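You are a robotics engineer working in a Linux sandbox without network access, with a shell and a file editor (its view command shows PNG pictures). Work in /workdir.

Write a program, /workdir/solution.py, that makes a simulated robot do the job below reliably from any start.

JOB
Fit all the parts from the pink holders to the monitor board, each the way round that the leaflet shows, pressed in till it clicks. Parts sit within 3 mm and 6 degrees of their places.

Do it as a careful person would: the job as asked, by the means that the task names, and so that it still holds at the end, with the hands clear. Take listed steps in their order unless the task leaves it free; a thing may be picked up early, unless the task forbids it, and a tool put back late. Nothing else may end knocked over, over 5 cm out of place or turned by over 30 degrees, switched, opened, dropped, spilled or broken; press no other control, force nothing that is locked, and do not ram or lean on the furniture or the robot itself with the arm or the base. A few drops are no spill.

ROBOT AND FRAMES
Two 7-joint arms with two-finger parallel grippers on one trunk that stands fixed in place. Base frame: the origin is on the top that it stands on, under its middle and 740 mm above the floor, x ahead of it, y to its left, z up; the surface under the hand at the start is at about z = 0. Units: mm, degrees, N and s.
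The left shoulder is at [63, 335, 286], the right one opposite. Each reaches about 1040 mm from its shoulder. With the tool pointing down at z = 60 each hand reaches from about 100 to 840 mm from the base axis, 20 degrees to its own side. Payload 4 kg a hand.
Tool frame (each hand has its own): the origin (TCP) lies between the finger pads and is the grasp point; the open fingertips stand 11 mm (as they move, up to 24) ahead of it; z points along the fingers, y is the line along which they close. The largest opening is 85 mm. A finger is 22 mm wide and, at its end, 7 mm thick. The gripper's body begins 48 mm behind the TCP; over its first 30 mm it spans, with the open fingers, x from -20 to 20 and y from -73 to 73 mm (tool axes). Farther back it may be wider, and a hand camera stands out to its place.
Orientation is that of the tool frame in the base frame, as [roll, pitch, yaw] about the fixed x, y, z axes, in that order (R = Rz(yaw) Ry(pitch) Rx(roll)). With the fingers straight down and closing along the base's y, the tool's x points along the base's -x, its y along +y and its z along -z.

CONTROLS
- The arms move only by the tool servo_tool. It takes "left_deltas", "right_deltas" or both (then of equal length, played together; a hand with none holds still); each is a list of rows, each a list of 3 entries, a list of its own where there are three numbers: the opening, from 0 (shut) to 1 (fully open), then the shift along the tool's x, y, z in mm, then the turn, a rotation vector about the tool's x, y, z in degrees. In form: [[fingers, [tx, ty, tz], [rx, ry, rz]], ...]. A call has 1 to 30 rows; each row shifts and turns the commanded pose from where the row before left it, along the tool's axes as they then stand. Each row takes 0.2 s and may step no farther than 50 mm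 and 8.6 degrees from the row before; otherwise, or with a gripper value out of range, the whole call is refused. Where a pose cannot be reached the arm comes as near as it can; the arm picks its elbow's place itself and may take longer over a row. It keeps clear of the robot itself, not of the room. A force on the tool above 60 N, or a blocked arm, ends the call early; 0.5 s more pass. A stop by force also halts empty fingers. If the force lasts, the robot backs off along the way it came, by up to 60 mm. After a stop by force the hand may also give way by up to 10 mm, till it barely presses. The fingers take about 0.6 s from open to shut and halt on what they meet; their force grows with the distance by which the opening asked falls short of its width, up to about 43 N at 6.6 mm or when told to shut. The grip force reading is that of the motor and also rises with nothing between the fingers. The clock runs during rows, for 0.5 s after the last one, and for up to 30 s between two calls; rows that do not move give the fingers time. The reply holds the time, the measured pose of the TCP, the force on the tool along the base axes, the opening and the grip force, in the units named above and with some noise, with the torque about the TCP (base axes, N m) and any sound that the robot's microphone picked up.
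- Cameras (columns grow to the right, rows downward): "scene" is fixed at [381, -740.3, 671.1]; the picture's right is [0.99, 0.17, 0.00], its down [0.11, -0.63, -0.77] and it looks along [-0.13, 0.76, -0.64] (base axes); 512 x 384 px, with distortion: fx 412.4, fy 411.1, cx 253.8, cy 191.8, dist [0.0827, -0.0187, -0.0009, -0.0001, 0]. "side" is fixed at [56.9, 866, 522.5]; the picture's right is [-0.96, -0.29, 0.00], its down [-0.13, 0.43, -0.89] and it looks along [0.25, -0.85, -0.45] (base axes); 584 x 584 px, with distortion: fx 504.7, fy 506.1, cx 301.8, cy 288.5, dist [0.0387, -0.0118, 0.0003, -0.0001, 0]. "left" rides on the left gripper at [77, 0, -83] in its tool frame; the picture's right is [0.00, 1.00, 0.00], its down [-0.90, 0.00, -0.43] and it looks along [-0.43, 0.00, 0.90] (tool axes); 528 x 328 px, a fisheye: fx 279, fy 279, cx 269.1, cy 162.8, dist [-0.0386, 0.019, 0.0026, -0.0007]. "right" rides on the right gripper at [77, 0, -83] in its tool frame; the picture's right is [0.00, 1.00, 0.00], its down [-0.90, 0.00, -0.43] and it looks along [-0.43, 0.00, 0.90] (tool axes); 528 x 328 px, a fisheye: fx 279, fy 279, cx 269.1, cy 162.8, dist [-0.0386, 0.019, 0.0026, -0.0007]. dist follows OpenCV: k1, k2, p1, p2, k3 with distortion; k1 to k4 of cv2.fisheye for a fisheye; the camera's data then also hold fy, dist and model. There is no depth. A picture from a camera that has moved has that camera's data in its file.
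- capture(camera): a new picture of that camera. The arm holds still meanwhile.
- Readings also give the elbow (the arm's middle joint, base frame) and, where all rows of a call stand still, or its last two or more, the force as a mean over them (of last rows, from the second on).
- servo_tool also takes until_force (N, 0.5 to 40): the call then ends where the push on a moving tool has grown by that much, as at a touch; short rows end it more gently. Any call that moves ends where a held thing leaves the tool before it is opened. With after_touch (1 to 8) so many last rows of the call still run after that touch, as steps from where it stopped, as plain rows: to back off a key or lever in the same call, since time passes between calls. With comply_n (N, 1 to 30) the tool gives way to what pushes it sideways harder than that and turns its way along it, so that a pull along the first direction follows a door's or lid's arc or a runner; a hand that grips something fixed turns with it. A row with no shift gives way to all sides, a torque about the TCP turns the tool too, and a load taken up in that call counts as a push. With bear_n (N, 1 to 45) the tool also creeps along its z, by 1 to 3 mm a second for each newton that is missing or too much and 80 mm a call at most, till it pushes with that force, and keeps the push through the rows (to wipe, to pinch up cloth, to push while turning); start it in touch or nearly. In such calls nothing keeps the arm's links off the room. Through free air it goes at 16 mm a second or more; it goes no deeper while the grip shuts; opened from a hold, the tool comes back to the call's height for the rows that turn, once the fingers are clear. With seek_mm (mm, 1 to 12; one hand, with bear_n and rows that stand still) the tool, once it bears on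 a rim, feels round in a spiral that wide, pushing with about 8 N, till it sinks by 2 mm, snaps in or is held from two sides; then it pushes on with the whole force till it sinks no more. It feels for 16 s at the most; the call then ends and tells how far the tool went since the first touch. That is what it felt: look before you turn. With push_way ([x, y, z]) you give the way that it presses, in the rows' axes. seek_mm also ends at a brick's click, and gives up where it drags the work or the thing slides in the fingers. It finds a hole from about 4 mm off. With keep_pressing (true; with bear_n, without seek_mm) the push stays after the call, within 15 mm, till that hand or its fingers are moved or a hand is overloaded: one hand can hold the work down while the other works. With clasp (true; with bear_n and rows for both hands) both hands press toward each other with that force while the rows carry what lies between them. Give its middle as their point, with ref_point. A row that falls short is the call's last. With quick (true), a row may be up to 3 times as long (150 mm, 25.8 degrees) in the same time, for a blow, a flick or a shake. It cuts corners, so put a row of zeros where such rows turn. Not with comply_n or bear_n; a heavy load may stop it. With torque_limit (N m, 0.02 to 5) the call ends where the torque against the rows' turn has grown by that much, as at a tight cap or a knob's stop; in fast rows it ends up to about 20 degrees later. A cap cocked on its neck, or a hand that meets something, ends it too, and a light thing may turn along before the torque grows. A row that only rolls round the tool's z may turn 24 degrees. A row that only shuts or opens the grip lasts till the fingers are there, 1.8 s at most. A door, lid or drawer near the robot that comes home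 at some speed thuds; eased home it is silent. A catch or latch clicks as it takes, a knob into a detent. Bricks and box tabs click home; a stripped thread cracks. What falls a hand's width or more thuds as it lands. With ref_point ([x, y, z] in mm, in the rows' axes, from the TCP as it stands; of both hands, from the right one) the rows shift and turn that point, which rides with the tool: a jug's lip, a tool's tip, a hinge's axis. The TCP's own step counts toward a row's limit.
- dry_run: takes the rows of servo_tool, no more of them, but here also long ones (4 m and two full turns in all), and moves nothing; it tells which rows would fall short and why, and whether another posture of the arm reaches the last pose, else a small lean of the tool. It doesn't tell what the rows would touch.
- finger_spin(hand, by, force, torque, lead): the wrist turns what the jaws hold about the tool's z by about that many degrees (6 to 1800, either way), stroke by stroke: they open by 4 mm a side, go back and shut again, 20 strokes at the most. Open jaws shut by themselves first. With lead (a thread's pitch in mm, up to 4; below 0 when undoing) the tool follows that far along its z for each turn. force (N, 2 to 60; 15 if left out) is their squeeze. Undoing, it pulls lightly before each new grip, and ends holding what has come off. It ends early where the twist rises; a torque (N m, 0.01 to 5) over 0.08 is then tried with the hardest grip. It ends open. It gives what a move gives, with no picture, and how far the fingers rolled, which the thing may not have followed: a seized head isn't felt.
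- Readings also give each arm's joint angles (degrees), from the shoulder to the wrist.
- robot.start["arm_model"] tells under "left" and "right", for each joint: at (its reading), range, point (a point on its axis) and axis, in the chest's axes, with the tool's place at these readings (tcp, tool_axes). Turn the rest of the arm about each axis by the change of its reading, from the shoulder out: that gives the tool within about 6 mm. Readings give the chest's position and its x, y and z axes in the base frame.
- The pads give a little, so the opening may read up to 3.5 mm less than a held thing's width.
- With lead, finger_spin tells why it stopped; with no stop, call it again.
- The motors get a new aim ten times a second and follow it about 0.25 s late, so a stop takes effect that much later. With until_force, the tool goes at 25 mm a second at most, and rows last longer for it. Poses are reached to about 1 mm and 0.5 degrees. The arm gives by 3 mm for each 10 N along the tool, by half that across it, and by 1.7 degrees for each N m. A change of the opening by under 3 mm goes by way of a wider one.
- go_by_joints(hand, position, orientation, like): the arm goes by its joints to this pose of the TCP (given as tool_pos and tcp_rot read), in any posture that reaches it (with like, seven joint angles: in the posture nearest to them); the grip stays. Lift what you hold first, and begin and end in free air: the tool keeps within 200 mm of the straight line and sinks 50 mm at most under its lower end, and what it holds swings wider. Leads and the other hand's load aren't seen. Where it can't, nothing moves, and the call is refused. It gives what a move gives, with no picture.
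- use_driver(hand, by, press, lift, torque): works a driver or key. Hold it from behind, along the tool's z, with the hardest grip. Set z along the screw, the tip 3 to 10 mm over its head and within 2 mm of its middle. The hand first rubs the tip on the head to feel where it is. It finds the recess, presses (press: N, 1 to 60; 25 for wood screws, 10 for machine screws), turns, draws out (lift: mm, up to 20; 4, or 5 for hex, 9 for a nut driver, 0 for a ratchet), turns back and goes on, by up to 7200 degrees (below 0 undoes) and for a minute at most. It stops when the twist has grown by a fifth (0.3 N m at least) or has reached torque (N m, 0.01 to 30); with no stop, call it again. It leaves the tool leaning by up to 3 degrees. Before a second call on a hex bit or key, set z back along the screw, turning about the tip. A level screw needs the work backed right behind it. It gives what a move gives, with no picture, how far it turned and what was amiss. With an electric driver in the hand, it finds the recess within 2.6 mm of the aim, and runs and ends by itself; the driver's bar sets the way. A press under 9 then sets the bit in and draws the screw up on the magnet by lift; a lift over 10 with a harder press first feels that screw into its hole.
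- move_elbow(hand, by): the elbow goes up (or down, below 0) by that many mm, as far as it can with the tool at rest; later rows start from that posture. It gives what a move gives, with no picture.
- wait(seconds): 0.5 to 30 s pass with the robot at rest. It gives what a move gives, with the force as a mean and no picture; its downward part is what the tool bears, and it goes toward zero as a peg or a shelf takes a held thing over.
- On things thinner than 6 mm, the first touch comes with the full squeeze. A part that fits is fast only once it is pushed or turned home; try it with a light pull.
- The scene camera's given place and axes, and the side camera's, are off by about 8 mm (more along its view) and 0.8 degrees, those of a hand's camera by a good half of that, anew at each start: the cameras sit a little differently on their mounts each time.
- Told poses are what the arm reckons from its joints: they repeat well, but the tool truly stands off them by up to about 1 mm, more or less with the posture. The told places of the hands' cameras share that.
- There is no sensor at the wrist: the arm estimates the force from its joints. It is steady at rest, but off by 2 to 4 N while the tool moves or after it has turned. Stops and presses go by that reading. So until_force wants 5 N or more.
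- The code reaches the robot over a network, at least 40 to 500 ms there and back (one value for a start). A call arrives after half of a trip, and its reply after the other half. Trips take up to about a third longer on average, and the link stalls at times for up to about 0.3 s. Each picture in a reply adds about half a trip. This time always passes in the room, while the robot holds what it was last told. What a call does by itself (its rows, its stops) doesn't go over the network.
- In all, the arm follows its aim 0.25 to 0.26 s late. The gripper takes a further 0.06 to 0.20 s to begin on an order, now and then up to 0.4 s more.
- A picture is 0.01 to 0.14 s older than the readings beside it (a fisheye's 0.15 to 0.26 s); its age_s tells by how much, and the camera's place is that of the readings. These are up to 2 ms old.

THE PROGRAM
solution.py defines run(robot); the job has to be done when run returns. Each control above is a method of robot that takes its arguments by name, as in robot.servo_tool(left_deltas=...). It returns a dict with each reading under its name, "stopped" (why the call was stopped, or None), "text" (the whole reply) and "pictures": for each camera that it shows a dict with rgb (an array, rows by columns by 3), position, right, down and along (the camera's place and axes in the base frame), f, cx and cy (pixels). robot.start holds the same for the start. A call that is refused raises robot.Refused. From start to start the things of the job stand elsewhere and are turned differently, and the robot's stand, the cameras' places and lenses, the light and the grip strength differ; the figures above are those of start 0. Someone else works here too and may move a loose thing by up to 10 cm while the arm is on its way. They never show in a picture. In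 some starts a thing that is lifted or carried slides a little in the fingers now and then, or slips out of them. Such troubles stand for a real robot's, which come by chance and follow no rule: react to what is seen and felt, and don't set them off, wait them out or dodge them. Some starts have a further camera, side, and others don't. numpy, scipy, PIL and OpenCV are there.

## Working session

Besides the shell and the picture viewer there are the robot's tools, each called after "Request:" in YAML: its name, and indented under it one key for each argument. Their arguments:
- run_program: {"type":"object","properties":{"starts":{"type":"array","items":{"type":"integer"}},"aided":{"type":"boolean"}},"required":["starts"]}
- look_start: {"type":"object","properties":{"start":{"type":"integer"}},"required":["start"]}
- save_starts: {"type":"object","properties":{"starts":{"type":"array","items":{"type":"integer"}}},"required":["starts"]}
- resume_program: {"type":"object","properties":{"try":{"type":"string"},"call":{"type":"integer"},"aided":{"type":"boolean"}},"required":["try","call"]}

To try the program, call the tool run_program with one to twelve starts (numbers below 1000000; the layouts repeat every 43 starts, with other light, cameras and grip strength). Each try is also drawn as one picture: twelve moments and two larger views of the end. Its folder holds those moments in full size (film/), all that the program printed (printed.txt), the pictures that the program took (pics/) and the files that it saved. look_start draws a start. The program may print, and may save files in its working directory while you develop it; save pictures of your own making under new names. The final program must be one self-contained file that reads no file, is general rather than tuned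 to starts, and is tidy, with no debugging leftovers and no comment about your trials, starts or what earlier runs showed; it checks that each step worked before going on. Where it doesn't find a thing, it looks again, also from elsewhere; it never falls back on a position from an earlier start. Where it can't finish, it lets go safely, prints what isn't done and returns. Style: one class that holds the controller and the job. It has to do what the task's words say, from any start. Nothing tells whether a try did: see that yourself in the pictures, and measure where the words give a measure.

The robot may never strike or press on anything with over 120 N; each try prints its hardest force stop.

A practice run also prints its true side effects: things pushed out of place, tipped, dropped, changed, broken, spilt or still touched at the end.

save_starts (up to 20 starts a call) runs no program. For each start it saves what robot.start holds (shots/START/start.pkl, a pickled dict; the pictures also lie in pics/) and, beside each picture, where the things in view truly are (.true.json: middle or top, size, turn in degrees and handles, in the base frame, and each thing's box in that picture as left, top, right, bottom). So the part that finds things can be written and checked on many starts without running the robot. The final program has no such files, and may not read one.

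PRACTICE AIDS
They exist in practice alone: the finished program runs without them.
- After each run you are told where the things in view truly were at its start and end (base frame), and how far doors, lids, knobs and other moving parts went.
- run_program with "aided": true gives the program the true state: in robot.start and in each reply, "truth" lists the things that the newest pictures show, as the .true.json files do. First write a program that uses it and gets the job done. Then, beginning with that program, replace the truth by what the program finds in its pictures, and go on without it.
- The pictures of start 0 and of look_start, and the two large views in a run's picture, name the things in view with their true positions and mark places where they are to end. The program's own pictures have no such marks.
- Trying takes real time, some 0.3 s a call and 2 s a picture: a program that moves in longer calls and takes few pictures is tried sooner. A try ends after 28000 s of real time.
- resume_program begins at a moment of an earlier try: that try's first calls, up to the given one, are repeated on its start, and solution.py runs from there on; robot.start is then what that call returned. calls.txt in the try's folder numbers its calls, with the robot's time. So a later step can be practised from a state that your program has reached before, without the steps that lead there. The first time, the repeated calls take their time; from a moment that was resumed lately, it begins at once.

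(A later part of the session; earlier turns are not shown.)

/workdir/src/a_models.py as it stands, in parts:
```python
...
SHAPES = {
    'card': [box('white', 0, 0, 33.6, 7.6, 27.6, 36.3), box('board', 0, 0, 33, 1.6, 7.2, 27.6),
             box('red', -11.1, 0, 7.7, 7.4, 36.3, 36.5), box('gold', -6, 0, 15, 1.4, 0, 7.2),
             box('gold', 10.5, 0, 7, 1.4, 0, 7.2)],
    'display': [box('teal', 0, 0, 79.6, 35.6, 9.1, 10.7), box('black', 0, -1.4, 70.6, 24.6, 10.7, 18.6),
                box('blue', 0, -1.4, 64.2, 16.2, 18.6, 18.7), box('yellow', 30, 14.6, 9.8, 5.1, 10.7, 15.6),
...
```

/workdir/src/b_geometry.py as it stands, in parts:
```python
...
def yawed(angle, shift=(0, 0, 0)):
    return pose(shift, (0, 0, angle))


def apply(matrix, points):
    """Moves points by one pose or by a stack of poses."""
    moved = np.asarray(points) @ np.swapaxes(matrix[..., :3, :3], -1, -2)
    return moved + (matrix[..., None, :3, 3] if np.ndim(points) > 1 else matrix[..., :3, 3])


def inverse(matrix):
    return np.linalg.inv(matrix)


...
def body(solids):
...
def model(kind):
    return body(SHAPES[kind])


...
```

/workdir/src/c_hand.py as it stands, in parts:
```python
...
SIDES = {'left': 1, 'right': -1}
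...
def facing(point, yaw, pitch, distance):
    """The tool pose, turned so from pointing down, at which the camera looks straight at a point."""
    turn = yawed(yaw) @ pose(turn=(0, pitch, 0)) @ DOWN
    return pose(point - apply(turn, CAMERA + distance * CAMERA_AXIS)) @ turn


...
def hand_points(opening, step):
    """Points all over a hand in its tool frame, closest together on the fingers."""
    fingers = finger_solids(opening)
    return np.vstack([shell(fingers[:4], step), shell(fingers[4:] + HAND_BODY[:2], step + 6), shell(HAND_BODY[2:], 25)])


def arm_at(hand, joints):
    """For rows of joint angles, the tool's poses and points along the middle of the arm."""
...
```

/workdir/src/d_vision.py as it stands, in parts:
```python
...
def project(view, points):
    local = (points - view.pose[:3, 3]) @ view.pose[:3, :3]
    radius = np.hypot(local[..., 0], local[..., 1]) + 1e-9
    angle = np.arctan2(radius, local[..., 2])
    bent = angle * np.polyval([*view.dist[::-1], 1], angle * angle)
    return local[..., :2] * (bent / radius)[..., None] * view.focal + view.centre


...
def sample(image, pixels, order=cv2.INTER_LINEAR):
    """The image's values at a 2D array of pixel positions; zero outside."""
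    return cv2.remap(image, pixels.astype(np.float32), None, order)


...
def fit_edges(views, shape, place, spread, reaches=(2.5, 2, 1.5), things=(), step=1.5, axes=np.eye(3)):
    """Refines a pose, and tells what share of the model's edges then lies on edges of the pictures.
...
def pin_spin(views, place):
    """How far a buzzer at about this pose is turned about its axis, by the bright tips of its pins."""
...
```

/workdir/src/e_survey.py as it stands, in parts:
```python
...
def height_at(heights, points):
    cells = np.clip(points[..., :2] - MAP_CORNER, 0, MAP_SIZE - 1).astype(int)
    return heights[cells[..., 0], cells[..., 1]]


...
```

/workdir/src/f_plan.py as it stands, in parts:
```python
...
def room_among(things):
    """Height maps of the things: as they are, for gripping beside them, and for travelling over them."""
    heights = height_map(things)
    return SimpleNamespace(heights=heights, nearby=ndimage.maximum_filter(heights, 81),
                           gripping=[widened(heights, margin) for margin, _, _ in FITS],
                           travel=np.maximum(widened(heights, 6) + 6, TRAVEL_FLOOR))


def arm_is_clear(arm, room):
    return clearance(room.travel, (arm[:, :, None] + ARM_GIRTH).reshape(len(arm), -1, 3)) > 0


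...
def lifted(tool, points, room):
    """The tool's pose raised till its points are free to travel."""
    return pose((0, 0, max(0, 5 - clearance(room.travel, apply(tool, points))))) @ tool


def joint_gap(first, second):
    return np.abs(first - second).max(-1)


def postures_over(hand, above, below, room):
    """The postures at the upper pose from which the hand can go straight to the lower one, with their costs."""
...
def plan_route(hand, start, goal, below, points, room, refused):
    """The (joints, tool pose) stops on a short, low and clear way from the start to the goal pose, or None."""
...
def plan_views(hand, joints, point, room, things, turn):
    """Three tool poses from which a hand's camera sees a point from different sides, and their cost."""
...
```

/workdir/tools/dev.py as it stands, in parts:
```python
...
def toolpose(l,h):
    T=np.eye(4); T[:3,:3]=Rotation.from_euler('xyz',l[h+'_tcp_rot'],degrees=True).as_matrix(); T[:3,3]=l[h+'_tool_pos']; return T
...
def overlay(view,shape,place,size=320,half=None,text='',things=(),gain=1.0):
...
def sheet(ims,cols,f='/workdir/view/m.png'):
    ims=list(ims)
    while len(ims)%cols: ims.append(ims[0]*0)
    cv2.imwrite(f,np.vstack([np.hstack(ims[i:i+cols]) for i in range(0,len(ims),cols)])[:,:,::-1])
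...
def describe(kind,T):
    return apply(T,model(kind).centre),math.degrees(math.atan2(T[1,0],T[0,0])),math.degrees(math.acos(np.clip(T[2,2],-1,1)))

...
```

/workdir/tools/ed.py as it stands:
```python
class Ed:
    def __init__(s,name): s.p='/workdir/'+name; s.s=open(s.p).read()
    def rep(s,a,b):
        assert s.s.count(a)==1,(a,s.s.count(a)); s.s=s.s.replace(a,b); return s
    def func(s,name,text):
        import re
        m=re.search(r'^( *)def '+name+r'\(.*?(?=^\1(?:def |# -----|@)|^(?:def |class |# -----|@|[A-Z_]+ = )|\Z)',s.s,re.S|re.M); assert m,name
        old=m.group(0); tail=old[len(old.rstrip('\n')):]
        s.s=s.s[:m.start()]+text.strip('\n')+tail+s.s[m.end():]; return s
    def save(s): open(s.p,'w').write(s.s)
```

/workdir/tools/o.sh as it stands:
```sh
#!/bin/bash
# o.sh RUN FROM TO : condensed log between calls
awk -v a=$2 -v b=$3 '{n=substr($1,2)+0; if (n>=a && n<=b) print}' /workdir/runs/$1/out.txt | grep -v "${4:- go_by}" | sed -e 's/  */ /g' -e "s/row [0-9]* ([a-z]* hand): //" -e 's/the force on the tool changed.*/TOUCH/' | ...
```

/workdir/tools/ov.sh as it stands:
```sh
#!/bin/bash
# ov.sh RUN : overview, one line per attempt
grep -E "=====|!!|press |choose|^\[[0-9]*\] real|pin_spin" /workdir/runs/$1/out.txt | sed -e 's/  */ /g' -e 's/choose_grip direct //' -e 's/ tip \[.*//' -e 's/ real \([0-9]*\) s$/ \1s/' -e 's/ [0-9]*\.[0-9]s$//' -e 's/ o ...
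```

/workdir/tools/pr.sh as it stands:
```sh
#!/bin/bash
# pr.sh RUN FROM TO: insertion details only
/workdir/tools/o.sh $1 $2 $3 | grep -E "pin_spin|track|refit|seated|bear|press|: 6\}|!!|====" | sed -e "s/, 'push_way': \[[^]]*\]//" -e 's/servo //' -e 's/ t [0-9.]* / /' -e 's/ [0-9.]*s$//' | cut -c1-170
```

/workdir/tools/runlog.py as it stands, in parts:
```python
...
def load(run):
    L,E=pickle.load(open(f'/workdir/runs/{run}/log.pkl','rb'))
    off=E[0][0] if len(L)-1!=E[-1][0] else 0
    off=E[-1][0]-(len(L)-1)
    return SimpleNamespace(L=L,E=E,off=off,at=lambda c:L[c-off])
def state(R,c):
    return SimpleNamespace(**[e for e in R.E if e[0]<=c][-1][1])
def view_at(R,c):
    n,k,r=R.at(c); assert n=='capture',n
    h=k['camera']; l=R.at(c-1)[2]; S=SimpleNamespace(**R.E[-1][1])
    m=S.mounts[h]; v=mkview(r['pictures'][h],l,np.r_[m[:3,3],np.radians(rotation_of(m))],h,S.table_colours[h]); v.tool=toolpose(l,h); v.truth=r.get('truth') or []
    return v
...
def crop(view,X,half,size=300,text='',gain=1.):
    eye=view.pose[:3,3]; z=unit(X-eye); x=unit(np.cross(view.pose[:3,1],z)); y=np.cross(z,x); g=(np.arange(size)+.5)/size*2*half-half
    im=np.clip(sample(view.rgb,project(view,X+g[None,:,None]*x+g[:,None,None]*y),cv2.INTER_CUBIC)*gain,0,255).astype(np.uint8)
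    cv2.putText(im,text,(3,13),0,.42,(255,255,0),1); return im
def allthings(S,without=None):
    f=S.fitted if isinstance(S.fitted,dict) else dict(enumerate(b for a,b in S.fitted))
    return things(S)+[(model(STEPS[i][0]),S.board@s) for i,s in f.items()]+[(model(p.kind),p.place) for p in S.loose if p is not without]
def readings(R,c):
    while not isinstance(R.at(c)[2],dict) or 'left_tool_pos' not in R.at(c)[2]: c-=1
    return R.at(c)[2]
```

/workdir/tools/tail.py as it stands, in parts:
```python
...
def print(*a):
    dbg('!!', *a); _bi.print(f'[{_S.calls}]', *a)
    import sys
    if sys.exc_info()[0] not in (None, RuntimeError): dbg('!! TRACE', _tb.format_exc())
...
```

Request:
run_program:
  starts: [5,26,22,29]
  aided: true

```text
start 5: the program ran to its end; ended at 1234 s after 576 calls; force stops 0; side effects: none; picture: runs/022_start5/film.png
truly, at the start (base frame, mm): cell sensing card middle [325.0, 327.0, 26.0], turned -90.0 degrees; cell sensing card middle [457.0, -207.0, 26.0], turned 90.0 degrees; cell sensing card middle [395.0, -207.0, 26.0], turned -90.0 degrees; purple controller module middle [349.0, 231.0, 13.0], turned -64.0 degrees; display module middle [488.0, 316.0, 13.0], turned 81.0 degrees; red clock module middle [143.0, -158.0, 8.0], turned -54.0 degrees; round black buzzer middle [230.0, 131.0, 11.0], turned -27.0 degrees; silver knob middle [234.0, 8.0, 9.0], turned -144.0 degrees; blue relay middle [190.0, 401.0, 17.0], turned 85.0 degrees; blue relay middle [172.0, -51.0, 17.0], turned -100.0 degrees; red blade fuse middle [338.0, 421.0, 2.0], turned -19.0 degrees; yellow blade fuse middle [263.0, -269.0, 2.0], turned -179.0 degrees; green terminal plug middle [147.0, -227.0, 12.0], turned -106.0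 degrees; orange terminal plug middle [199.0, 173.0, 12.0], turned 42.0 degrees; monitor board leaflet middle [617.0, 55.0, 133.0], turned -90.0 degrees; pink parts holder middle [367.0, -167.0, 8.0], turned -90.0 degrees
truly, at the end (base frame, mm): cell sensing card middle [334.0, 51.0, 36.0], turned -90.0 degrees; cell sensing card middle [362.0, 52.0, 36.0], turned -90.0 degrees; cell sensing card middle [306.0, 52.0, 36.0], turned -90.0 degrees; purple controller module middle [352.0, 127.0, 27.0], turned -90.0 degrees; display module middle [400.0, 115.0, 28.0], turned -90.0 degrees; red clock module middle [397.0, -35.0, 26.0], turned -90.0 degrees; round black buzzer middle [400.0, 9.0, 29.0], turned -90.0 degrees; silver knob middle [400.0, 49.0, 34.0], turned -120.0 degrees; blue relay middle [314.0, 1.0, 34.0], turned -90.0 degrees; blue relay middle [356.0, 2.0, 34.0], turned -90.0 degrees; red blade fuse middle [355.0, -37.0, 28.0], turned -90.0 degrees; yellow blade fuse middle [313.0, -38.0, 28.0], turned -90.0 degrees; green terminal plug middle [306.0, 144.0, 29.0], turned -90.0 degrees; orange terminal plug middle [306.0, 104.0, 28.0], turned 90.0 degrees; yellow banana plug middle [215.0, -466.0, 7.0], turned -90.0 degrees; red banana plug middle [255.0, -436.0, 7.0], turned -90.0 degrees
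[491] orange plug: the arm finds no way
[491] orange plug: the arm finds no way
[491] orange plug: the arm finds no way
[491] orange plug: the arm finds no way
[576] All parts are fitted.

start 26: the program ran to its end; ended at 1854 s after 995 calls; force stops 0; side effects: none; picture: runs/022_start26/film.png
truly, at the start (base frame, mm): cell sensing card middle [268.0, 266.0, 26.0], turned -90.0 degrees; cell sensing card middle [395.0, -267.0, 26.0], turned 90.0 degrees; cell sensing card middle [333.0, -267.0, 26.0], turned -90.0 degrees; purple controller module middle [217.0, 369.0, 9.0], turned -145.0 degrees; display module middle [145.0, 56.0, 10.0], turned -22.0 degrees; red clock module middle [132.0, -156.0, 8.0], turned -160.0 degrees; round black buzzer middle [369.0, 139.0, 13.0], turned -166.0 degrees; silver knob middle [251.0, -180.0, 14.0], turned 11.0 degrees; blue relay middle [322.0, 367.0, 17.0], turned -15.0 degrees; blue relay middle [322.0, -375.0, 17.0], turned -6.0 degrees; red blade fuse middle [579.0, 217.0, 2.0], turned 82.0 degrees; yellow blade fuse middle [78.0, -229.0, 2.0], turned -24.0 degrees; green terminal plug middle [130.0, -22.0, 12.0], turned 7.0 degrees; orange terminal plug middle [426.0, 4.0, 12.0], turned -31.0 degrees; monitor board leaflet middle [555.0, -79.0, 133.0], turned -90.0 degrees; monitor main board middle [305.0, 5.0, 19.0], turned -90.0 degrees
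truly, at the end (base frame, mm): cell sensing card middle [283.0, 1.0, 36.0], turned -90.0 degrees; cell sensing card middle [311.0, 1.0, 36.0], turned -90.0 degrees; cell sensing card middle [255.0, 1.0, 36.0], turned -90.0 degrees; purple controller module middle [301.0, 77.0, 27.0], turned -90.0 degrees; display module middle [349.0, 65.0, 28.0], turned -90.0 degrees; red clock module middle [347.0, -85.0, 26.0], turned -90.0 degrees; round black buzzer middle [440.0, -4.0, 9.0], turned -47.0 degrees; silver knob middle [349.0, -1.0, 34.0], turned 80.0 degrees; blue relay middle [305.0, -49.0, 34.0], turned -90.0 degrees; blue relay middle [263.0, -49.0, 34.0], turned -91.0 degrees; red blade fuse middle [305.0, -88.0, 28.0], turned -90.0 degrees; yellow blade fuse middle [263.0, -89.0, 28.0], turned 90.0 degrees; green terminal plug middle [255.0, 93.0, 29.0], turned -90.0 degrees; orange terminal plug middle [255.0, 53.0, 28.0], turned -90.0 degrees; yellow banana plug middle [165.0, -516.0, 7.0], turned -90.0 degrees; blue banana plug middle [245.0, -509.0, 7.0], turned -90.0 degrees
[319] buzzer: the arm finds no way
[767] buzzer: the arm finds no way
[790] buzzer: the arm finds no way
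[809] buzzer: the arm finds no way
[827] buzzer: the arm finds no way
[845] buzzer: the arm finds no way
[863] buzzer: the arm finds no way
[881] buzzer: the arm finds no way
[899] buzzer: the arm finds no way
[917] buzzer: the arm finds no way
[935] buzzer: the arm finds no way
[953] buzzer: the arm finds no way
[971] buzzer: the arm finds no way
[989] putting a part aside: the arm finds no way
[995] Not fitted: buzzer.

start 22: the program ran to its end; ended at 1359 s after 606 calls; force stops 0; side effects: none; picture: runs/022_start22/film.png
truly, at the start (base frame, mm): cell sensing card middle [336.0, 316.0, 26.0], turned -92.0 degrees; cell sensing card middle [445.0, -217.0, 26.0], turned 90.0 degrees; cell sensing card middle [383.0, -217.0, 26.0], turned -90.0 degrees; purple controller module middle [206.0, 402.0, 9.0], turned 82.0 degrees; display module middle [452.0, 402.0, 10.0], turned 180.0 degrees; red clock module middle [206.0, 39.0, 8.0], turned 26.0 degrees; round black buzzer middle [480.0, 256.0, 16.0], turned -68.0 degrees; silver knob middle [371.0, -93.0, 11.0], turned 169.0 degrees; blue relay middle [332.0, 435.0, 17.0], turned -165.0 degrees; blue relay middle [622.0, -190.0, 17.0], turned -55.0 degrees; red blade fuse middle [157.0, 338.0, 2.0], turned -6.0 degrees; yellow blade fuse middle [467.0, -288.0, 2.0], turned -61.0 degrees; green terminal plug middle [311.0, -83.0, 6.0], turned -176.0 degrees; orange terminal plug middle [473.0, 121.0, 12.0], turned -156.0 degrees; monitor main board middle [355.0, 55.0, 19.0], turned -90.0 degrees; pink parts holder middle [355.0, -177.0, 8.0], turned -90.0 degrees
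truly, at the end (base frame, mm): cell sensing card middle [305.0, 51.0, 36.0], turned -90.0 degrees; cell sensing card middle [361.0, 52.0, 36.0], turned -90.0 degrees; cell sensing card middle [333.0, 52.0, 36.0], turned -90.0 degrees; purple controller module middle [351.0, 128.0, 27.0], turned -90.0 degrees; display module middle [399.0, 115.0, 28.0], turned -90.0 degrees; red clock module middle [396.0, -35.0, 27.0], turned -90.0 degrees; round black buzzer middle [398.0, 9.0, 29.0], turned 90.0 degrees; silver knob middle [399.0, 49.0, 34.0], turned 170.0 degrees; blue relay middle [313.0, 1.0, 34.0], turned -90.0 degrees; blue relay middle [354.0, 1.0, 34.0], turned -89.0 degrees; red blade fuse middle [157.0, 338.0, 2.0], turned -6.0 degrees; yellow blade fuse middle [467.0, -288.0, 2.0], turned -61.0 degrees; green terminal plug middle [311.0, -83.0, 6.0], turned -176.0 degrees; orange terminal plug middle [473.0, 121.0, 12.0], turned -156.0 degrees; yellow banana plug middle [215.0, -466.0, 7.0], turned -90.0 degrees; red banana plug middle [255.0, -436.0, 7.0], turned -90.0 degrees
truly, parts that move: door lever turns from 0 (shut) to 40 (open) degrees: -0 at the start, -0 to -0 on the way, -0 at the end
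[321] knob: it is not where it was
[407] relay: the hand has no room to put it there
[503] red fuse: the fingers cannot get at it
[512] red fuse: the fingers cannot get at it
[521] red fuse: the fingers cannot get at it
[530] red fuse: the fingers cannot get at it
[539] red fuse: the fingers cannot get at it
[548] red fuse: the fingers cannot get at it
[557] red fuse: the fingers cannot get at it
[566] red fuse: the fingers cannot get at it
[577] red fuse: the fingers cannot get at it
[586] red fuse: the fingers cannot get at it
[595] red fuse: the fingers cannot get at it
[604] red fuse: the fingers cannot get at it
[606] Not fitted: red fuse, yellow fuse, orange plug, green plug.

start 29: the program ran to its end; ended at 1892 s after 860 calls; force stops 0; side effects: none; picture: runs/022_start29/film.png
truly, at the start (base frame, mm): cell sensing card middle [340.0, 267.0, 26.0], turned -89.0 degrees; cell sensing card middle [439.0, -264.0, 26.0], turned 94.0 degrees; cell sensing card middle [377.0, -268.0, 26.0], turned -86.0 degrees; purple controller module middle [169.0, 242.0, 9.0], turned -152.0 degrees; display module middle [369.0, 364.0, 10.0], turned -19.0 degrees; red clock module middle [310.0, -385.0, 8.0], turned 91.0 degrees; round black buzzer middle [313.0, 219.0, 16.0], turned -172.0 degrees; silver knob middle [199.0, -65.0, 9.0], turned -126.0 degrees; blue relay middle [480.0, 327.0, 8.0], turned 27.0 degrees; blue relay middle [254.0, -177.0, 22.0], turned -112.0 degrees; red blade fuse middle [93.0, 221.0, 2.0], turned 103.0 degrees; yellow blade fuse middle [408.0, -203.0, 7.0], turned 11.0 degrees; green terminal plug middle [403.0, -155.0, 11.0], turned -132.0 degrees; orange terminal plug middle [481.0, 55.0, 12.0], turned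 -22.0 degrees; monitor main board middle [355.0, 5.0, 19.0], turned -90.0 degrees; monitor board leaflet middle [617.0, 5.0, 133.0], turned -90.0 degrees
truly, at the end (base frame, mm): cell sensing card middle [305.0, 1.0, 36.0], turned -90.0 degrees; cell sensing card middle [361.0, 1.0, 36.0], turned -90.0 degrees; cell sensing card middle [333.0, 1.0, 36.0], turned -90.0 degrees; purple controller module middle [351.0, 77.0, 27.0], turned -90.0 degrees; display module middle [399.0, 65.0, 28.0], turned -90.0 degrees; red clock module middle [397.0, -85.0, 26.0], turned -90.0 degrees; round black buzzer middle [399.0, -41.0, 29.0], turned 90.0 degrees; silver knob middle [399.0, -1.0, 34.0], turned -101.0 degrees; blue relay middle [354.0, -49.0, 34.0], turned -89.0 degrees; blue relay middle [313.0, -49.0, 34.0], turned -90.0 degrees; red blade fuse middle [355.0, -88.0, 28.0], turned -90.0 degrees; yellow blade fuse middle [313.0, -88.0, 28.0], turned 90.0 degrees; green terminal plug middle [305.0, 93.0, 29.0], turned -90.0 degrees; orange terminal plug middle [305.0, 53.0, 29.0], turned -90.0 degrees; yellow banana plug middle [215.0, -517.0, 7.0], turned -90.0 degrees; red banana plug middle [255.0, -487.0, 7.0], turned -90.0 degrees
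truly, parts that move: door lever turns from 0 (shut) to 40 (open) degrees: -0 at the start, -0 to -0 on the way, -0 at the end
[232] controller: the arm finds no way
[284] clock: it slipped out of the fingers
[541] yellow fuse: it slipped out of the fingers
[562] yellow fuse: the fingers missed it
[678] green plug: the hand has no room to put it there
[707] green plug: it has slid too far between the fingers
[860] All parts are fitted.
```

```bash
cd /workdir; tools/ov.sh 022_start5 | grep -E -B1 -A1 '!!'; tools/ov.sh 022_start26 | sed -n '7,32p'
```

```text
[448] 11 yellow fuse 805s | T left cost 7.5 w 18 lean -30.0 tilts 60 30 | press T off [-0.2 -0.1 0.1]
[487] 12 orange plug 882s | !! orange plug: the arm finds no way
[491] 12 orange plug 894s | !! orange plug: the arm finds no way
[491] 12 orange plug 896s | !! orange plug: the arm finds no way
[491] 12 orange plug 899s | !! orange plug: the arm finds no way
[491] 12 orange plug 901s | T right cost 0.8 w 13 lean 0.0 tilts 0 0 | press T off [-0. -0.1 -0.9]
[526] 13 green plug 967s | T left cost 0.8 w 12 lean 0.0 tilts 0 0 | press T off [-0. 1.6 0.4]
[560] review | !! All parts are fitted. | real 1108 s {'go_by_joints': [150, 329.4], 'wait': [108, 71.6], 'capture': [108, 92.0], 'servo_tool': [209, 420.0]}
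[238] 5 clock 446s | T left cost 2.7 w 34 lean 15.0 tilts 14 15 | press T off [ 0.4 -1.2 2.2]
[273] 6 buzzer 500s | F left cost 3.0 w 22 lean -112.5 tilts 57 23
[299] 6 buzzer 575s | T left cost 4.8 w 22 lean -30.0 tilts 60 30 | !! buzzer: the arm finds no way
[319] 6 buzzer 611s | F left cost 1.7 w 22 lean 60.0 tilts 31 24
[353] 6 buzzer 687s | T right cost 1.7 w 22 lean -7.5 tilts 28 7 | pin_spin 123.0 | press T off [ 4.7 -1.2 -0. ]
[399] 7 knob 778s | T left cost 1.0 w 20 lean 0.0 tilts 0 0 | press T off [ 0.3 -0. 0.2]
[430] 8 relay 834s | T left cost 0.8 w 15 lean 7.5 tilts 8 8 | press T off [-0.2 -0.1 -1.9]
[461] 9 relay 883s | T right cost 0.8 w 15 lean 7.5 tilts 8 8 | press T off [-1.2 -0.6 -0.8]
[495] 10 red fuse 956s | F left cost 4.4 w 18 lean 112.5 tilts 23 23
[525] 10 red fuse 1021s | T right cost 7.3 w 18 lean -30.0 tilts 60 30 | press T off [-0.7 0.2 -0.3]
[560] 11 yellow fuse 1107s | F right cost 7.6 w 18 lean 127.5 tilts 37 38
[589] 11 yellow fuse 1169s | T left cost 7.5 w 18 lean -30.0 tilts 60 30 | press T off [-0. -0.4 0.1]
[626] 12 orange plug 1241s | T right cost 0.8 w 12 lean 0.0 tilts 0 0 | press T off [ 0.3 1.3 -0.9]
[661] 13 green plug 1304s | T left cost 0.8 w 12 lean 0.0 tilts 0 0 | press T off [-0.5 0. 0.5]
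[698] review
[712] 6 buzzer 1416s | T right cost 2.3 w 22 lean 0.0 tilts 0 0 | !! buzzer: the arm finds no way
[767] 6 buzzer 1514s | !! buzzer: the arm finds no way
[790] 6 buzzer 1528s | !! buzzer: the arm finds no way
[809] 6 buzzer 1537s | !! buzzer: the arm finds no way
[827] 6 buzzer 1543s | !! buzzer: the arm finds no way
[845] 6 buzzer 1550s | !! buzzer: the arm finds no way
[863] 6 buzzer 1556s | !! buzzer: the arm finds no way
[881] 6 buzzer 1563s | !! buzzer: the arm finds no way
[899] 6 buzzer 1570s | !! buzzer: the arm finds no way
[917] 6 buzzer 1577s | !! buzzer: the arm finds no way
[935] 6 buzzer 1584s | !! buzzer: the arm finds no way
```

```bash
cd /workdir && tools/o.sh 022_start5 486 494 XXX | cut -c1-220; echo; tools/o.sh 022_start26 308 332 XXX | cut -c1-200; echo; tools/o.sh 022_start26 745 775 XXX | cut -c1-250
```

```text
[486] servo l t 1004.8 [332.3, -38.4, 49.2] F [2.5, 0.4, 0.2] op 23.2 0.1 [2.54, 0.42, 0.41] 
[487] servo l t 1007.0 [331.6, -39.4, 87.3] F [1.4, -0.4, 0.4] op 23.2 0.0 [1.51, -0.19, 0.28] 
[487] ===== 12 orange plug real 882 s
[488] servo l t 1009.5 [331.6, -39.3, 94.3] F [1.4, -1.3, 0.5] op 23.2 0.0 [1.41, -1.23, 0.54] 
[489] servo l {'until_force': 10} t 1013.5 [332.2, -38.9, 143.4] F [0.0, 1.0, 0.0] op 23.2 0.0 
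[490] servo l {'until_force': 10} t 1017.4 [332.2, -38.4, 193.7] F [0.9, -1.3, 0.1] op 23.2 0.1 
[491] servo l {'until_force': 10} t 1021.4 [332.0, -38.6, 244.5] F [-0.1, 1.1, 0.0] op 23.2 0.2 
[491] !! orange plug: the arm finds no way
[491] ===== 12 orange plug real 894 s
[491] !! orange plug: the arm finds no way
[491] ===== 12 orange plug real 896 s
[491] !! orange plug: the arm finds no way
[491] ===== 12 orange plug real 899 s
[491] !! orange plug: the arm finds no way
[491] ===== 12 orange plug real 901 s
[492] servo l t 1032.2 [331.9, -38.5, 244.2] F [-0.4, 1.0, 0.5] op 84.8 0.1 [-0.3, 1.25, 0.32] 
[493] go_by l t 1036.4 [406.6, -243.0, 272.8] F [-0.1, -1.6, 5.4] op 85.1 0.1 [ 26 35 -25 97 105 -26 104]
[494] go_by l t 1041.8 [280.7, 91.6, 96.2] F [2.2, -5.0, 11.9] op 85.1 0.0 [ 32 24 -19 126 15 32 104]

[309] fit_part buzzer q 1.07 e 0.67 [491.7 318.9 10.9] yaw -179.2 tilt 90 | err [-0.3 -0.1 -1.1] yaw -179.0 tilt 90 0.5s
[309] spot_part buzzer q 1.07 e 0.67 [491.7 318.9 10.9] yaw -179.2 tilt 90 | err [-0.3 -0.1 -1.1] yaw -179.0 tilt 90 0.9s
[309] choose_grip direct True left cost 4.8 w 22 lean -30.0 tilts 60 30 open 37.0 tip [-1.3 0. 16.5] to [348.2 -40.2 17.6] 5.4s
[310] servo l t 709.6 [454.8, 423.3, 97.3] F [-0.4, 0.4, -3.0] op 37.6 0.1 [-0.1, 0.49, -3.5] 
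[311] go_by l t 713.3 [330.5, 400.2, 144.7] F [1.1, 1.4, -2.7] op 37.6 0.1 [-13 11 2 130 -1 39 106]
[312] go_by l t 716.4 [494.2, 346.8, 88.9] F [2.0, 2.4, -1.9] op 37.6 0.1 [-35 58 -2 91 -46 79 150]
[314] track buzzer q 0.91 e 0.53 [491.5 318.3 10.9] yaw -179.2 tilt 90 | err [-0.5 -0.7 -1.1] yaw -179.0 tilt 90 moved [ 0. 0.2 -0.6] [-0. -0. 0.] 0.1s
[315] servo l {'until_force': 7} t 720.3 [492.8, 344.7, 54.2] F [-0.3, 0.3, 0.5] op 37.6 0.2 
[316] servo l {'until_force': 7} t 722.4 [491.5, 345.6, 24.5] F [0.6, -0.3, 0.5] op 37.6 0.2 
[317] servo l t 724.5 [491.4, 345.4, 24.4] F [0.6, 1.2, 0.7] op 22.4 13.3 [0.42, 0.6, 0.68] 
[318] servo l t 727.2 [490.9, 346.2, 91.4] F [0.4, -0.2, -0.7] op 22.4 13.2 [0.1, -0.03, -0.27] 
[319] go_by l t 729.8 [330.5, 57.6, 121.9] F [1.0, -0.1, 0.1] op 22.4 13.4 [ 0 48 -1 126 -71 65 139]
[319] !! buzzer: the arm finds no way
[319] ===== 6 buzzer real 611 s
[320] REFUSED go_by_joints it found no way there; nothing moved [356.2921540114519, 270.6647069732196, 119.61407349175974] [18.51451269062011, 35.91296421480928, 0.0, 103.55640044842329, 7.09426642665
[321] go_by l t 736.4 [262.3, 141.9, 107.5] F [-1.0, -3.0, -0.2] op 22.4 13.8 [ 8 42 -1 115 -32 67 36]
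[322] go_by l t 742.4 [356.5, 270.5, 119.8] F [-3.1, -2.6, -1.9] op 22.4 13.5 [ 19 36 1 104 7 70 -65]
[323] go_by l t 746.9 [495.0, 299.9, 102.8] F [-2.5, -1.7, -0.2] op 22.4 13.4 [ 23 41 -2 99 36 61 -138]
[324] servo l {'until_force': 7} t 750.2 [495.4, 298.9, 44.1] F [0.4, 1.7, 1.6] op 22.4 13.6 
[325] servo l {'until_force': 5} t 753.1 [495.8, 299.7, 35.6] F [0.6, -1.8, -1.2] op 22.4 13.6 
[326] servo l t 755.1 [495.6, 299.7, 35.4] F [-1.1, 0.2, -0.9] op 36.8 0.0 [-0.65, -0.62, -0.88] 
[327] servo l t 757.6 [495.9, 299.7, 92.3] F [-0.5, -1.0, -1.2] op 36.8 0.1 [-0.22, -0.56, -0.91] 
[328] go_by r t 759.9 [180.2, -599.9, 319.9] F [0.7, -2.6, -2.3] op 65.6 0.1 [ 6 -8 66 107 7 76 -122]
[329] servo l t 762.0 [495.8, 299.8, 92.1] F [1.1, 0.4, -1.5] op 85.2 0.0 [1.04, 0.22, -1.21] 
[330] go_by l t 764.9 [484.9, 334.8, 97.5] F [0.5, -0.1, 0.7] op 85.2 0.1 [ 1 32 2 108 -1 41 -120]

[747] go_by r t 1720.6 [240.7, -27.6, 114.4] F [-0.4, 2.3, -0.2] op 85.2 0.1 [ 47 24 -16 120 10 38 -135]
[750] go_by r t 1724.2 [362.0, -60.9, 113.9] F [-2.1, 2.3, -1.9] op 85.2 0.0 [ 31 29 -14 110 10 42 -116]
[752] refit_board [305.1 4.6 -0.2] [0.38, -0.15, 0.08] 0.3s
[752] fit_part buzzer q 1.16 e 0.65 [352.9 -42. 28. ] yaw -42.0 tilt 0 | err [ 0.9 -0. -1. ] yaw -122.0 tilt 0 0.8s
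[752] choose_grip direct True right cost 2.3 w 22 lean 0.0 tilts 0 0 open 37.0 tip [0.9 0. 9. ] to [349.2 -41.3 17.6] 8.3s
[753] servo r t 1737.2 [361.7, -60.6, 114.2] F [-2.6, 2.1, 0.3] op 37.6 0.2 [-2.24, 2.18, 0.37] 
[754] go_by r t 1745.1 [352.6, -42.5, 89.9] F [0.5, -0.2, -0.7] op 37.6 0.1 [ 34 32 -14 110 12 39 22]
[756] track buzzer q 1.25 e 0.63 [353. -42.2 28. ] yaw -102.0 tilt 0 | err [ 1. -0.2 -1. ] yaw -122.0 tilt 0 moved [0.2 0.1 0. ] [-0. 0. -0.] 0.1s
[757] servo r {'until_force': 7} t 1747.9 [352.7, -43.6, 81.0] F [-1.7, 1.1, 3.1] op 37.6 0.1 
[758] servo r {'until_force': 7} t 1750.1 [353.0, -42.2, 51.0] F [0.7, -1.9, 0.4] op 37.6 0.2 
[759] servo r t 1752.2 [352.6, -41.9, 51.1] F [1.4, 1.8, 0.2] op 22.8 13.5 [1.1, 0.59, 0.15] 
[760] servo r t 1754.4 [352.5, -43.0, 100.6] F [0.8, -1.4, -3.3] op 22.8 13.8 [1.14, -1.49, -3.18] HEARD pop 
[761] go_by r t 1755.6 [351.9, -43.2, 115.7] F [-0.3, -1.1, -2.6] op 22.8 13.4 [ 32 29 -16 109 11 43 24]
[762] go_by r t 1757.6 [232.3, -127.0, 113.2] F [0.9, -2.2, -2.2] op 22.8 13.6 [ 21 34 -13 114 -11 61 44]
[763] go_by r t 1762.6 [325.6, -53.4, 139.2] F [-1.5, -2.7, -1.5] op 22.8 13.5 [ -8 71 -1 134 -83 87 115]
[764] go_by l t 1767.8 [330.9, 17.9, 182.5] F [1.3, 0.3, 0.4] op 85.2 0.0 [ 13 26 0 130 -77 53 -29]
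[767] servo l {'until_force': 10} t 1772.2 [330.9, 18.4, 232.4] F [0.3, -0.9, -2.4] op 85.2 0.0 
[767] !! buzzer: the arm finds no way
[767] ===== 6 buzzer real 1514 s
[768] go_by r t 1777.2 [300.3, -129.5, 200.1] F [-0.1, -2.3, -3.3] op 22.8 13.4 [ 66 9 30 120 -6 53 58]
[769] REFUSED go_by_joints it found no way there; nothing moved [475.0073089759758, 218.06746880387144, 89.18135349515863] [77.32239226433137, 81.56139435740482, 7.559960811933081, 30.432097082171907,
[770] REFUSED go_by_joints it found no way there; nothing moved [456.7251063543639, 34.7896936780443, 184.7855734697085] [71.56119613216569, 45.38069717870241, 18.879980405966542, 74.96604854108595, 2
[771] REFUSED go_by_joints it found no way there; nothing moved [390.9965702979208, -66.87695098514799, 202.0878044515586] [68.68059806608284, 27.290348589351204, 24.53999020298327, 97.23302427054298,
[772] REFUSED go_by_joints it found no way there; nothing moved [475.0073089759758, 218.06746880387144, 89.18135349515863] [70.65884766196427, 82.43566018518726, -22.63745339142403, 30.432097082171907
[773] REFUSED go_by_joints it found no way there; nothing moved [442.83145848903416, 59.121103962777624, 183.71475030866222] [68.22942383098214, 45.81783009259363, 3.781273304287984, 74.96604854108595
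[774] REFUSED go_by_joints it found no way there; nothing moved [383.04550168889284, -63.20289531353397, 201.37212207764156] [67.01471191549106, 27.508915046296814, 16.99063665214399, 97.2330242705429
[775] REFUSED go_by_joints it found no way there; nothing moved [456.7251063543638, 34.78969367804436, 199.78557346970857] [72.4611413899164, 44.593576838888254, 20.749712492858635, 73.91509593207451,
```

```bash
cd /workdir && tools/pr.sh 022_start26 365 400; tools/o.sh 022_start26 700 745 | grep buzzer | cut -c1-180
```

```text
[369] track buzzer q 1.41 e 0.72 [496. 233.5 8.9] yaw -171.7 tilt 36 | err [ 1. -0.5 -0.1] yaw -83.0 tilt 32 moved [-0.8 0.7 -0.6] [ 0. -0. -0.]
[385] pin_spin 123.0
[389] track buzzer q 1.18 e 0.64 [348.6 -40.2 78. ] yaw -90.0 tilt 1 | err [ 0.6 -0.2 -1. ] yaw -125.0 tilt 4 moved [0.2 0. 0.4] [-0.7 0.3 0. ]
[389] refit_board [304.8 4.9 -0.8] [-0.13, -0.17, 0.14]
[393] track buzzer q 1.23 e 0.66 [348.6 -41.1 39.4] yaw -89.9 tilt 0 | err [ 0.6 -0.1 -0.6] yaw -125.0 tilt 3 moved [-0.2 0.5 0. ] [-0.1 -0.1 0. ]
[393] refit_board [305. 4.8 -0.4] [0.12, -0.12, 0.16]
[394] seated [347.8 -40.8 54. ] off [ 0.7 -0.5 9.4] [-0.4 -0.1 -0.1]
[395] r {'until_force': 6} [348.0, -40.9, 61.1] F [1.3, -1.2, 0.8] op 22.8 27.1 TOUCH
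[396] r {'bear_n': 9} [348.7, -40.3, 60.7] F [0.6, -1.4, 9.5] op 22.8 27.1 [0.05, -1.83, 8.99] 
[397] r {'bear_n': 11, 'seek_mm': 3} [352.5, -42.0, 54.0] F [0.7, -1.3, 1.3] op 22.8 27.1 [1.43, -0.74, 7.79] [4.0, -1.6, -6.6] HEARD snap it sank and bea
[397] press True off [ 4.7 -1.2 -0. ]
[399] ===== 7 knob real 778
[712] track buzzer q 1.13 e 0.68 [351.7 -41.7 28.5] yaw -91.5 tilt 1 | err [-0.3 0.3 -0.5] yaw -122.0 tilt 0 moved [1.1 3.7 0.5] [ 0.5 -0.1 -1.5] 0.2s
[712] ===== 6 buzzer real 1416 s
[743] fit_part buzzer q 0.48 e 0.16 [687. 157.4 10.4] yaw -57.7 tilt 179 | err [335. 199.4 -18.6] yaw -122.0 tilt 0 0.2s
[743] fit_part buzzer q 0.08 e 0.10 [576.8 430.4 10.9] yaw 21.0 tilt 90 | err [224.8 472.4 -18.1] yaw -122.0 tilt 0 0.3s
[743] fit_part buzzer q 0.12 e 0.14 [562.8 438.5 10.9] yaw -159.0 tilt 90 | err [210.8 480.5 -18.1] yaw -122.0 tilt 0 0.3s
[743] fit_part buzzer q 1.08 e 0.73 [353. -41.7 28. ] yaw -79.2 tilt 0 | err [ 1. 0.3 -1. ] yaw -122.0 tilt 0 0.8s
[743] spot_part buzzer q 1.08 e 0.73 [353. -41.7 28. ] yaw -79.2 tilt 0 | err [ 1. 0.3 -1. ] yaw -122.0 tilt 0 3.1s
```

```bash
cd /workdir && cat > x/pins4.py <<'E'
from runlog import *
import re,os
ims=[];ims2=[];data=[]
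for run in sorted(glob.glob('runs/02[2-9]_*')+glob.glob('runs/0[3-9]*')):
    run=run[5:]
    if not os.path.exists(f'runs/{run}/log.pkl'): continue
    cs=[int(m) for m in re.findall(r'\[(\d+)\] +pin_spin',open(f'runs/{run}/out.txt').read())]
    if not cs: continue
    R=load(run)
    for c in cs:
        caps=[x for x in range(c-14,c) if R.at(x)[0]=='capture'][-2:]
        held=state(R,caps[0]).held; vs=[view_at(R,x) for x in caps]
        place=toolpose(R.at(caps[1]-1)[2],held.hand)@inverse(held.tool)
        c2=c+1
        while R.at(c2)[0]!='capture': c2+=1
        P2=toolpose(R.at(c2-1)[2],held.hand)@inverse(held.tool)
        t=[t for t in R.at(c2)[2]['truth'] if 'buzzer' in t['name']][0]
        true=(t['yaw']-describe('buzzer',P2)[1])%180
        print(run,c,round(true),pin_spin(vs,place)); data.append((vs,place,true))
        for v in vs:
            p=fit_edges([v], body(SHAPES['buzzer'][:1]), place, (2, 2, 2, 2, 2, 2), (6, 4, 2.5, 1.5))[0]
            ims.append(crop(v,apply(p,(0,0,8)),20,160)); ims2.append(overlay(v,model('buzzer'),p@yawed(true),160,20))
pickle.dump(data,open('x/pins4.pkl','wb'))
sheet(ims[-8:]+ims2[-8:],len(ims[-8:]))
E
tools/py x/pins4.py
```

```text
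022_start22 295 159 159.0
022_start26 385 88 123.0
022_start29 347 101 100.0
022_start5 293 54 49.0
```

View /workdir/view/m.png

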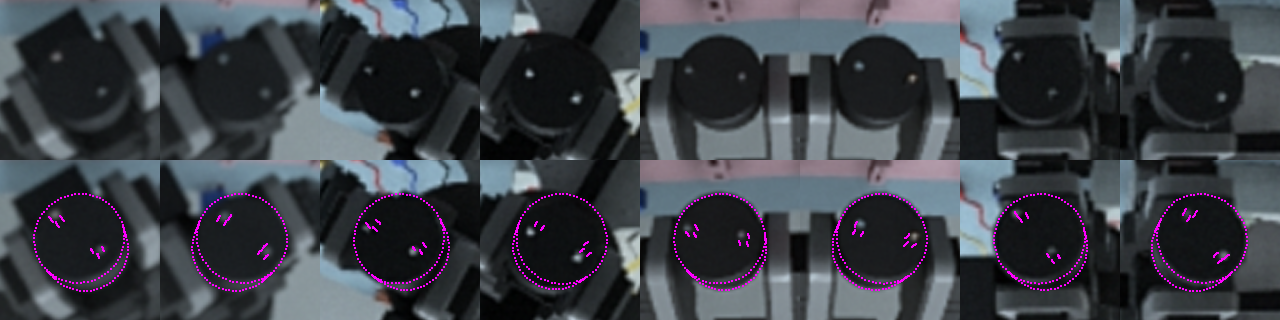

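```bash
cd /workdir && cat > x/e.py <<'E'
from ed import Ed
e=Ed('src/d_vision.py')
e.func('pin_spin','''
def pin_spin(views, place):
    """How far a buzzer at about this pose is turned about its axis, by the bright tips of its pins."""
    angles, steps = np.radians(np.arange(180)), np.arange(-64, 65) / 4
    pins = 6.4 * np.c_[np.cos(angles), np.sin(angles)]
    shifts = np.array(list(itertools.product(np.arange(-20, 21) / 4, repeat=2)))[:, None]
    plane, support = np.dstack([*np.meshgrid(steps, steps), np.full((len(steps),) * 2, 0.5)]), 0
    ring = cv2.circle(np.zeros((19, 19), np.uint8), (9, 9), 9, 1)
    for view in views:
        grey = cv2.GaussianBlur(sample(view.smooth.mean(2), project(view, apply(place, plane)), cv2.INTER_CUBIC), (0, 0), 1.5)
        spots = np.maximum(0.01, grey - ndimage.percentile_filter(grey, 75, footprint=ring))
        first, second = (np.sqrt(np.abs(sample(spots, 4 * (shifts + side * pins - steps[0])))) for side in (1, -1))
        support = support + (first * second * np.exp(-(shifts ** 2).sum(2) / 60)).max(0)
    return float(ndimage.gaussian_filter1d(support, 2, mode='wrap').argmax())
''').save()
E
tools/py x/e.py; cat > x/pins3.py <<'E'
from runlog import *
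for v,place,true in pickle.load(open('runs/021_start11/pins.pkl','rb'))+pickle.load(open('x/pins.pkl','rb')):
    print(round(true),pin_spin([v],place),end=' | ')
print()
for vs,place,true in pickle.load(open('x/pins4.pkl','rb')):
    print(round(true),pin_spin(vs,place),[pin_spin([v],place) for v in vs])
E
tools/py x/pins3.py
cat > x/d.py <<'E'
from runlog import *
def dbgroute(R,c,hand,goal,pts=None):
    S=state(R,c); l=readings(R,c); room=room_among(allthings(S))
    T=toolpose(l,hand); j=np.array(l[hand+'_joint angles']); pts=hand_points(85,12) if pts is None else pts
    W=apply(T,pts); g=W[:,2]-height_at(room.travel,W); print('start',j,T[:3,3],'clear',g.min(),arm_is_clear(arm_at(hand,j)[1],room))
    ends,cs=postures_over(hand,goal,goal,room); print('ends',len(ends),ends[:3])
    t=time.time(); r=plan_route(hand,(j,T),goal,goal,pts,room,[]); print(r and [x[0] for x in r],time.time()-t)
R=load('022_start5'); S=state(R,488); room=room_among(allthings(S)); l=readings(R,491)
part=[p for p in S.loose if p.kind=='orange plug'][0]; near=apply(part.place,model(part.kind).centre)
for turn in (0,10,20):
    tools,_=plan_views('left',np.array(l['left_joint angles']),near,room,allthings(S,part),turn)
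    dbgroute(R,491,'left',tools[0])
R=load('022_start26'); 
for c,h,side in ((319,'right',1),(766,'left',-1)):
    S=state(R,c); l=readings(R,c); P=toolpose(l,S.held.hand)@inverse(S.held.tool); print(P[:3,3])
    for aside in (-8,8): dbgroute(R,c,h,facing(P[:3,3],90*side+aside,-52,155))
E
tools/py x/d.py
```

```text
19 18.0 | 19 19.0 | 19 19.0 | 19 18.0 | 19 19.0 | 19 19.0 | 172 151.0 | 33 177.0 | 129 129.0 | 19 19.0 | 90 91.0 | 
159 159.0 [159.0, 158.0]
88 87.0 [87.0, 87.0]
101 100.0 [99.0, 101.0]
54 49.0 [48.0, 49.0]
start [ 46.5  36.9   7.8  71.6 159.7 -92.8 143.3] [332.  -38.6 244.5] clear 167.0879792926254 [ True]
ends 59 [[ 27.62  23.12 -18.14 126.55  13.31  32.06  94.27]
 [ 41.75  22.25   0.   126.55   0.    31.2  108.25]
 [ 15.62  25.56 -34.18 126.55  25.33  34.51  81.58]]
[array([ 22.65,  33.96, -26.04,  98.1 , 106.24, -25.09,  97.25]), array([ 27.62,  23.12, -18.14, 126.55,  13.31,  32.06,  94.27])] 0.12233257293701172
start [ 46.5  36.9   7.8  71.6 159.7 -92.8 143.3] [332.  -38.6 244.5] clear 167.0879792926254 [ True]
ends 45 [[ 34.79  23.54 -17.86 125.69  13.18  32.48 107.58]
 [ 48.64  22.68   0.   125.69   0.    31.63 121.36]
 [ 22.96  25.94 -33.72 125.69  25.11  34.9   95.04]]
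[array([ 26.26,  34.14, -25.92,  97.67, 106.26, -24.85, 103.98]), array([ 34.79,  23.54, -17.86, 125.69,  13.18,  32.48, 107.58])] 0.12670660018920898
start [ 46.5  36.9   7.8  71.6 159.7 -92.8 143.3] [332.  -38.6 244.5] clear 167.0879792926254 [ True]
ends 47 [[ 31.26  23.43 -17.93 125.93  13.22  32.36 100.98]
 [ 45.18  22.56   0.   125.93   0.    31.51 114.82]
 [ 19.38  25.84 -33.85 125.93  25.17  34.8   88.4 ]]
[array([ 24.49,  34.09, -25.95,  97.79, 106.25, -24.91, 100.66]), array([ 31.26,  23.43, -17.93, 125.93,  13.22,  32.36, 100.98])] 0.12961053848266602
[323.82  20.21 110.02]
start [   8.5   -8.4   67.4  107.1    7.9   76.1 -123. ] [ 180.  -599.9  319.9] clear 246.59286486175847 [ True]
ends 0 []
None 0.0009758472442626953
start [   8.5   -8.4   67.4  107.1    7.9   76.1 -123. ] [ 180.  -599.9  319.9] clear 246.59286486175847 [ True]
ends 68 [[ 13.46  31.5   -0.   131.52 -82.16  52.36 -21.54]
 [  2.98  32.18 -13.94 131.52 -80.32  44.99 -23.05]
 [ 23.94  32.18  13.94 131.52 -83.62  59.75 -20.43]]
[array([ 13.46,  31.5 ,  -0.  , 131.52, -82.16,  52.36, -21.54])] 0.11826348304748535
[325.33 -19.8  138.79]
start [ 12.6  26.5  -0.3 130.3 -77.1  53.4 -29.1] [331.   18.1 182.7] clear 83.52352693941191 [ True]
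ends 70 [[ 13.32  26.72   0.   130.08 -77.41  53.51 -29.2 ]
 [  1.24  27.49 -15.81 130.08 -74.9   46.29 -31.52]
 [ 25.41  27.49  15.81 130.08 -79.38  60.79 -27.42]]
[array([ 13.32,  26.72,   0.  , 130.08, -77.41,  53.51, -29.2 ])] 0.12036752700805664
start [ 12.6  26.5  -0.3 130.3 -77.1  53.4 -29.1] [331.   18.1 182.7] clear 83.52352693941191 [ True]
ends 0 []
None 0.0009529590606689453
```

```bash
cd /workdir && cat > tools/t_route.py <<'E'
from runlog import *
rng=np.random.default_rng(0); fails=[]; n=0; lens=[]; t0=time.time()
for run in ['020_start0','020_start11','022_start5','022_start26','022_start29']:
    R=load(run); S=state(R,300); room=room_among(allthings(S))
    for h in SIDES:
        P=[]
        for c in range(R.off+80,R.off+len(R.L)):
            nm,k,r=R.at(c)
            if nm=='go_by_joints' and k['hand']==h and isinstance(r,dict):
                T=lifted(toolpose(r,h),hand_points(85,12),room); P.append((np.array(r[h+'_joint angles']),toolpose(r,h),T))
        odd=[p for p in P if (p[0][5]<0 or p[1][2,2]>-0.7) and np.abs(p[1]-p[2]).max()<8]
        for i in range(24):
            if not odd: break
            a=odd[rng.integers(len(odd))]; b=P[rng.integers(len(P))]
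            if i%2: a,b=b,a
            if np.abs(a[1]-a[2]).max()>8 or not len(postures_over(h,b[2],b[2],room)[0]): continue
            r=plan_route(h,(a[0],a[1]),b[2],b[2],hand_points(40,12),room,[]); n+=1
            if r is None: fails.append((run,h,a[0].round(),a[1][:3,3].round(),b[0].round(),b[2][:3,3].round()))
            else: lens.append(sum(joint_gap(x,y) for x,y in zip([a[0]]+[s[0] for s in r],[s[0] for s in r])))
print(n,len(fails),np.mean(lens),time.time()-t0)
for f in fails[:8]: print(*f)
E
tools/py tools/t_route.py; tools/pr.sh 022_start5 296 306
```

```text
240 0 118.36510465311699 35.59066915512085
[297] track buzzer q 1.40 e 0.73 [400.3 5.8 76.9] yaw -90.0 tilt 1 | err [ 0.3 -0.2 -1.1] yaw -85.0 tilt 0 moved [ 0.7 -0.4 -0.2] [1.1 1. 0. ]
[297] refit_board [355.5 54.6 -0.5] [-0.09, -0.4, -0.12]
[301] track buzzer q 1.35 e 0.69 [399.5 8.7 40.3] yaw -90.1 tilt 0 | err [ 0.5 -1.3 -0.7] yaw -85.0 tilt 2 moved [ 0.5 -0.2 0.2] [-0.5 -0.7 0. ]
[301] refit_board [355.3 54.1 -0.7] [-0.3, -0.32, -0.1]
[302] seated [399.8 8.5 53.4] off [ 0.2 -0.2 9.4] [-0.4 0.2 0. ]
[303] r {'until_force': 6} [400.0, 8.6, 62.7] F [-0.9, -1.4, -0.5] op 22.7 29.9 TOUCH
[304] r {'bear_n': 9} [400.1, 9.1, 60.9] F [-3.3, -1.6, 8.6] op 22.7 30.1 [-2.85, -1.78, 7.83] 
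[305] r {'bear_n': 11, 'seek_mm': 3} [397.4, 7.5, 55.3] F [0.5, -1.5, 7.3] op 22.7 28.8 [-1.35, 0.59, 6.13] [-2.5, -1.6, -5.7] 
[306] r {'bear_n': 14} [398.2, 8.1, 54.2] F [0.8, -1.6, 14.3] op 22.7 29.7 [0.05, -1.36, 12.77] HEARD snap 
```

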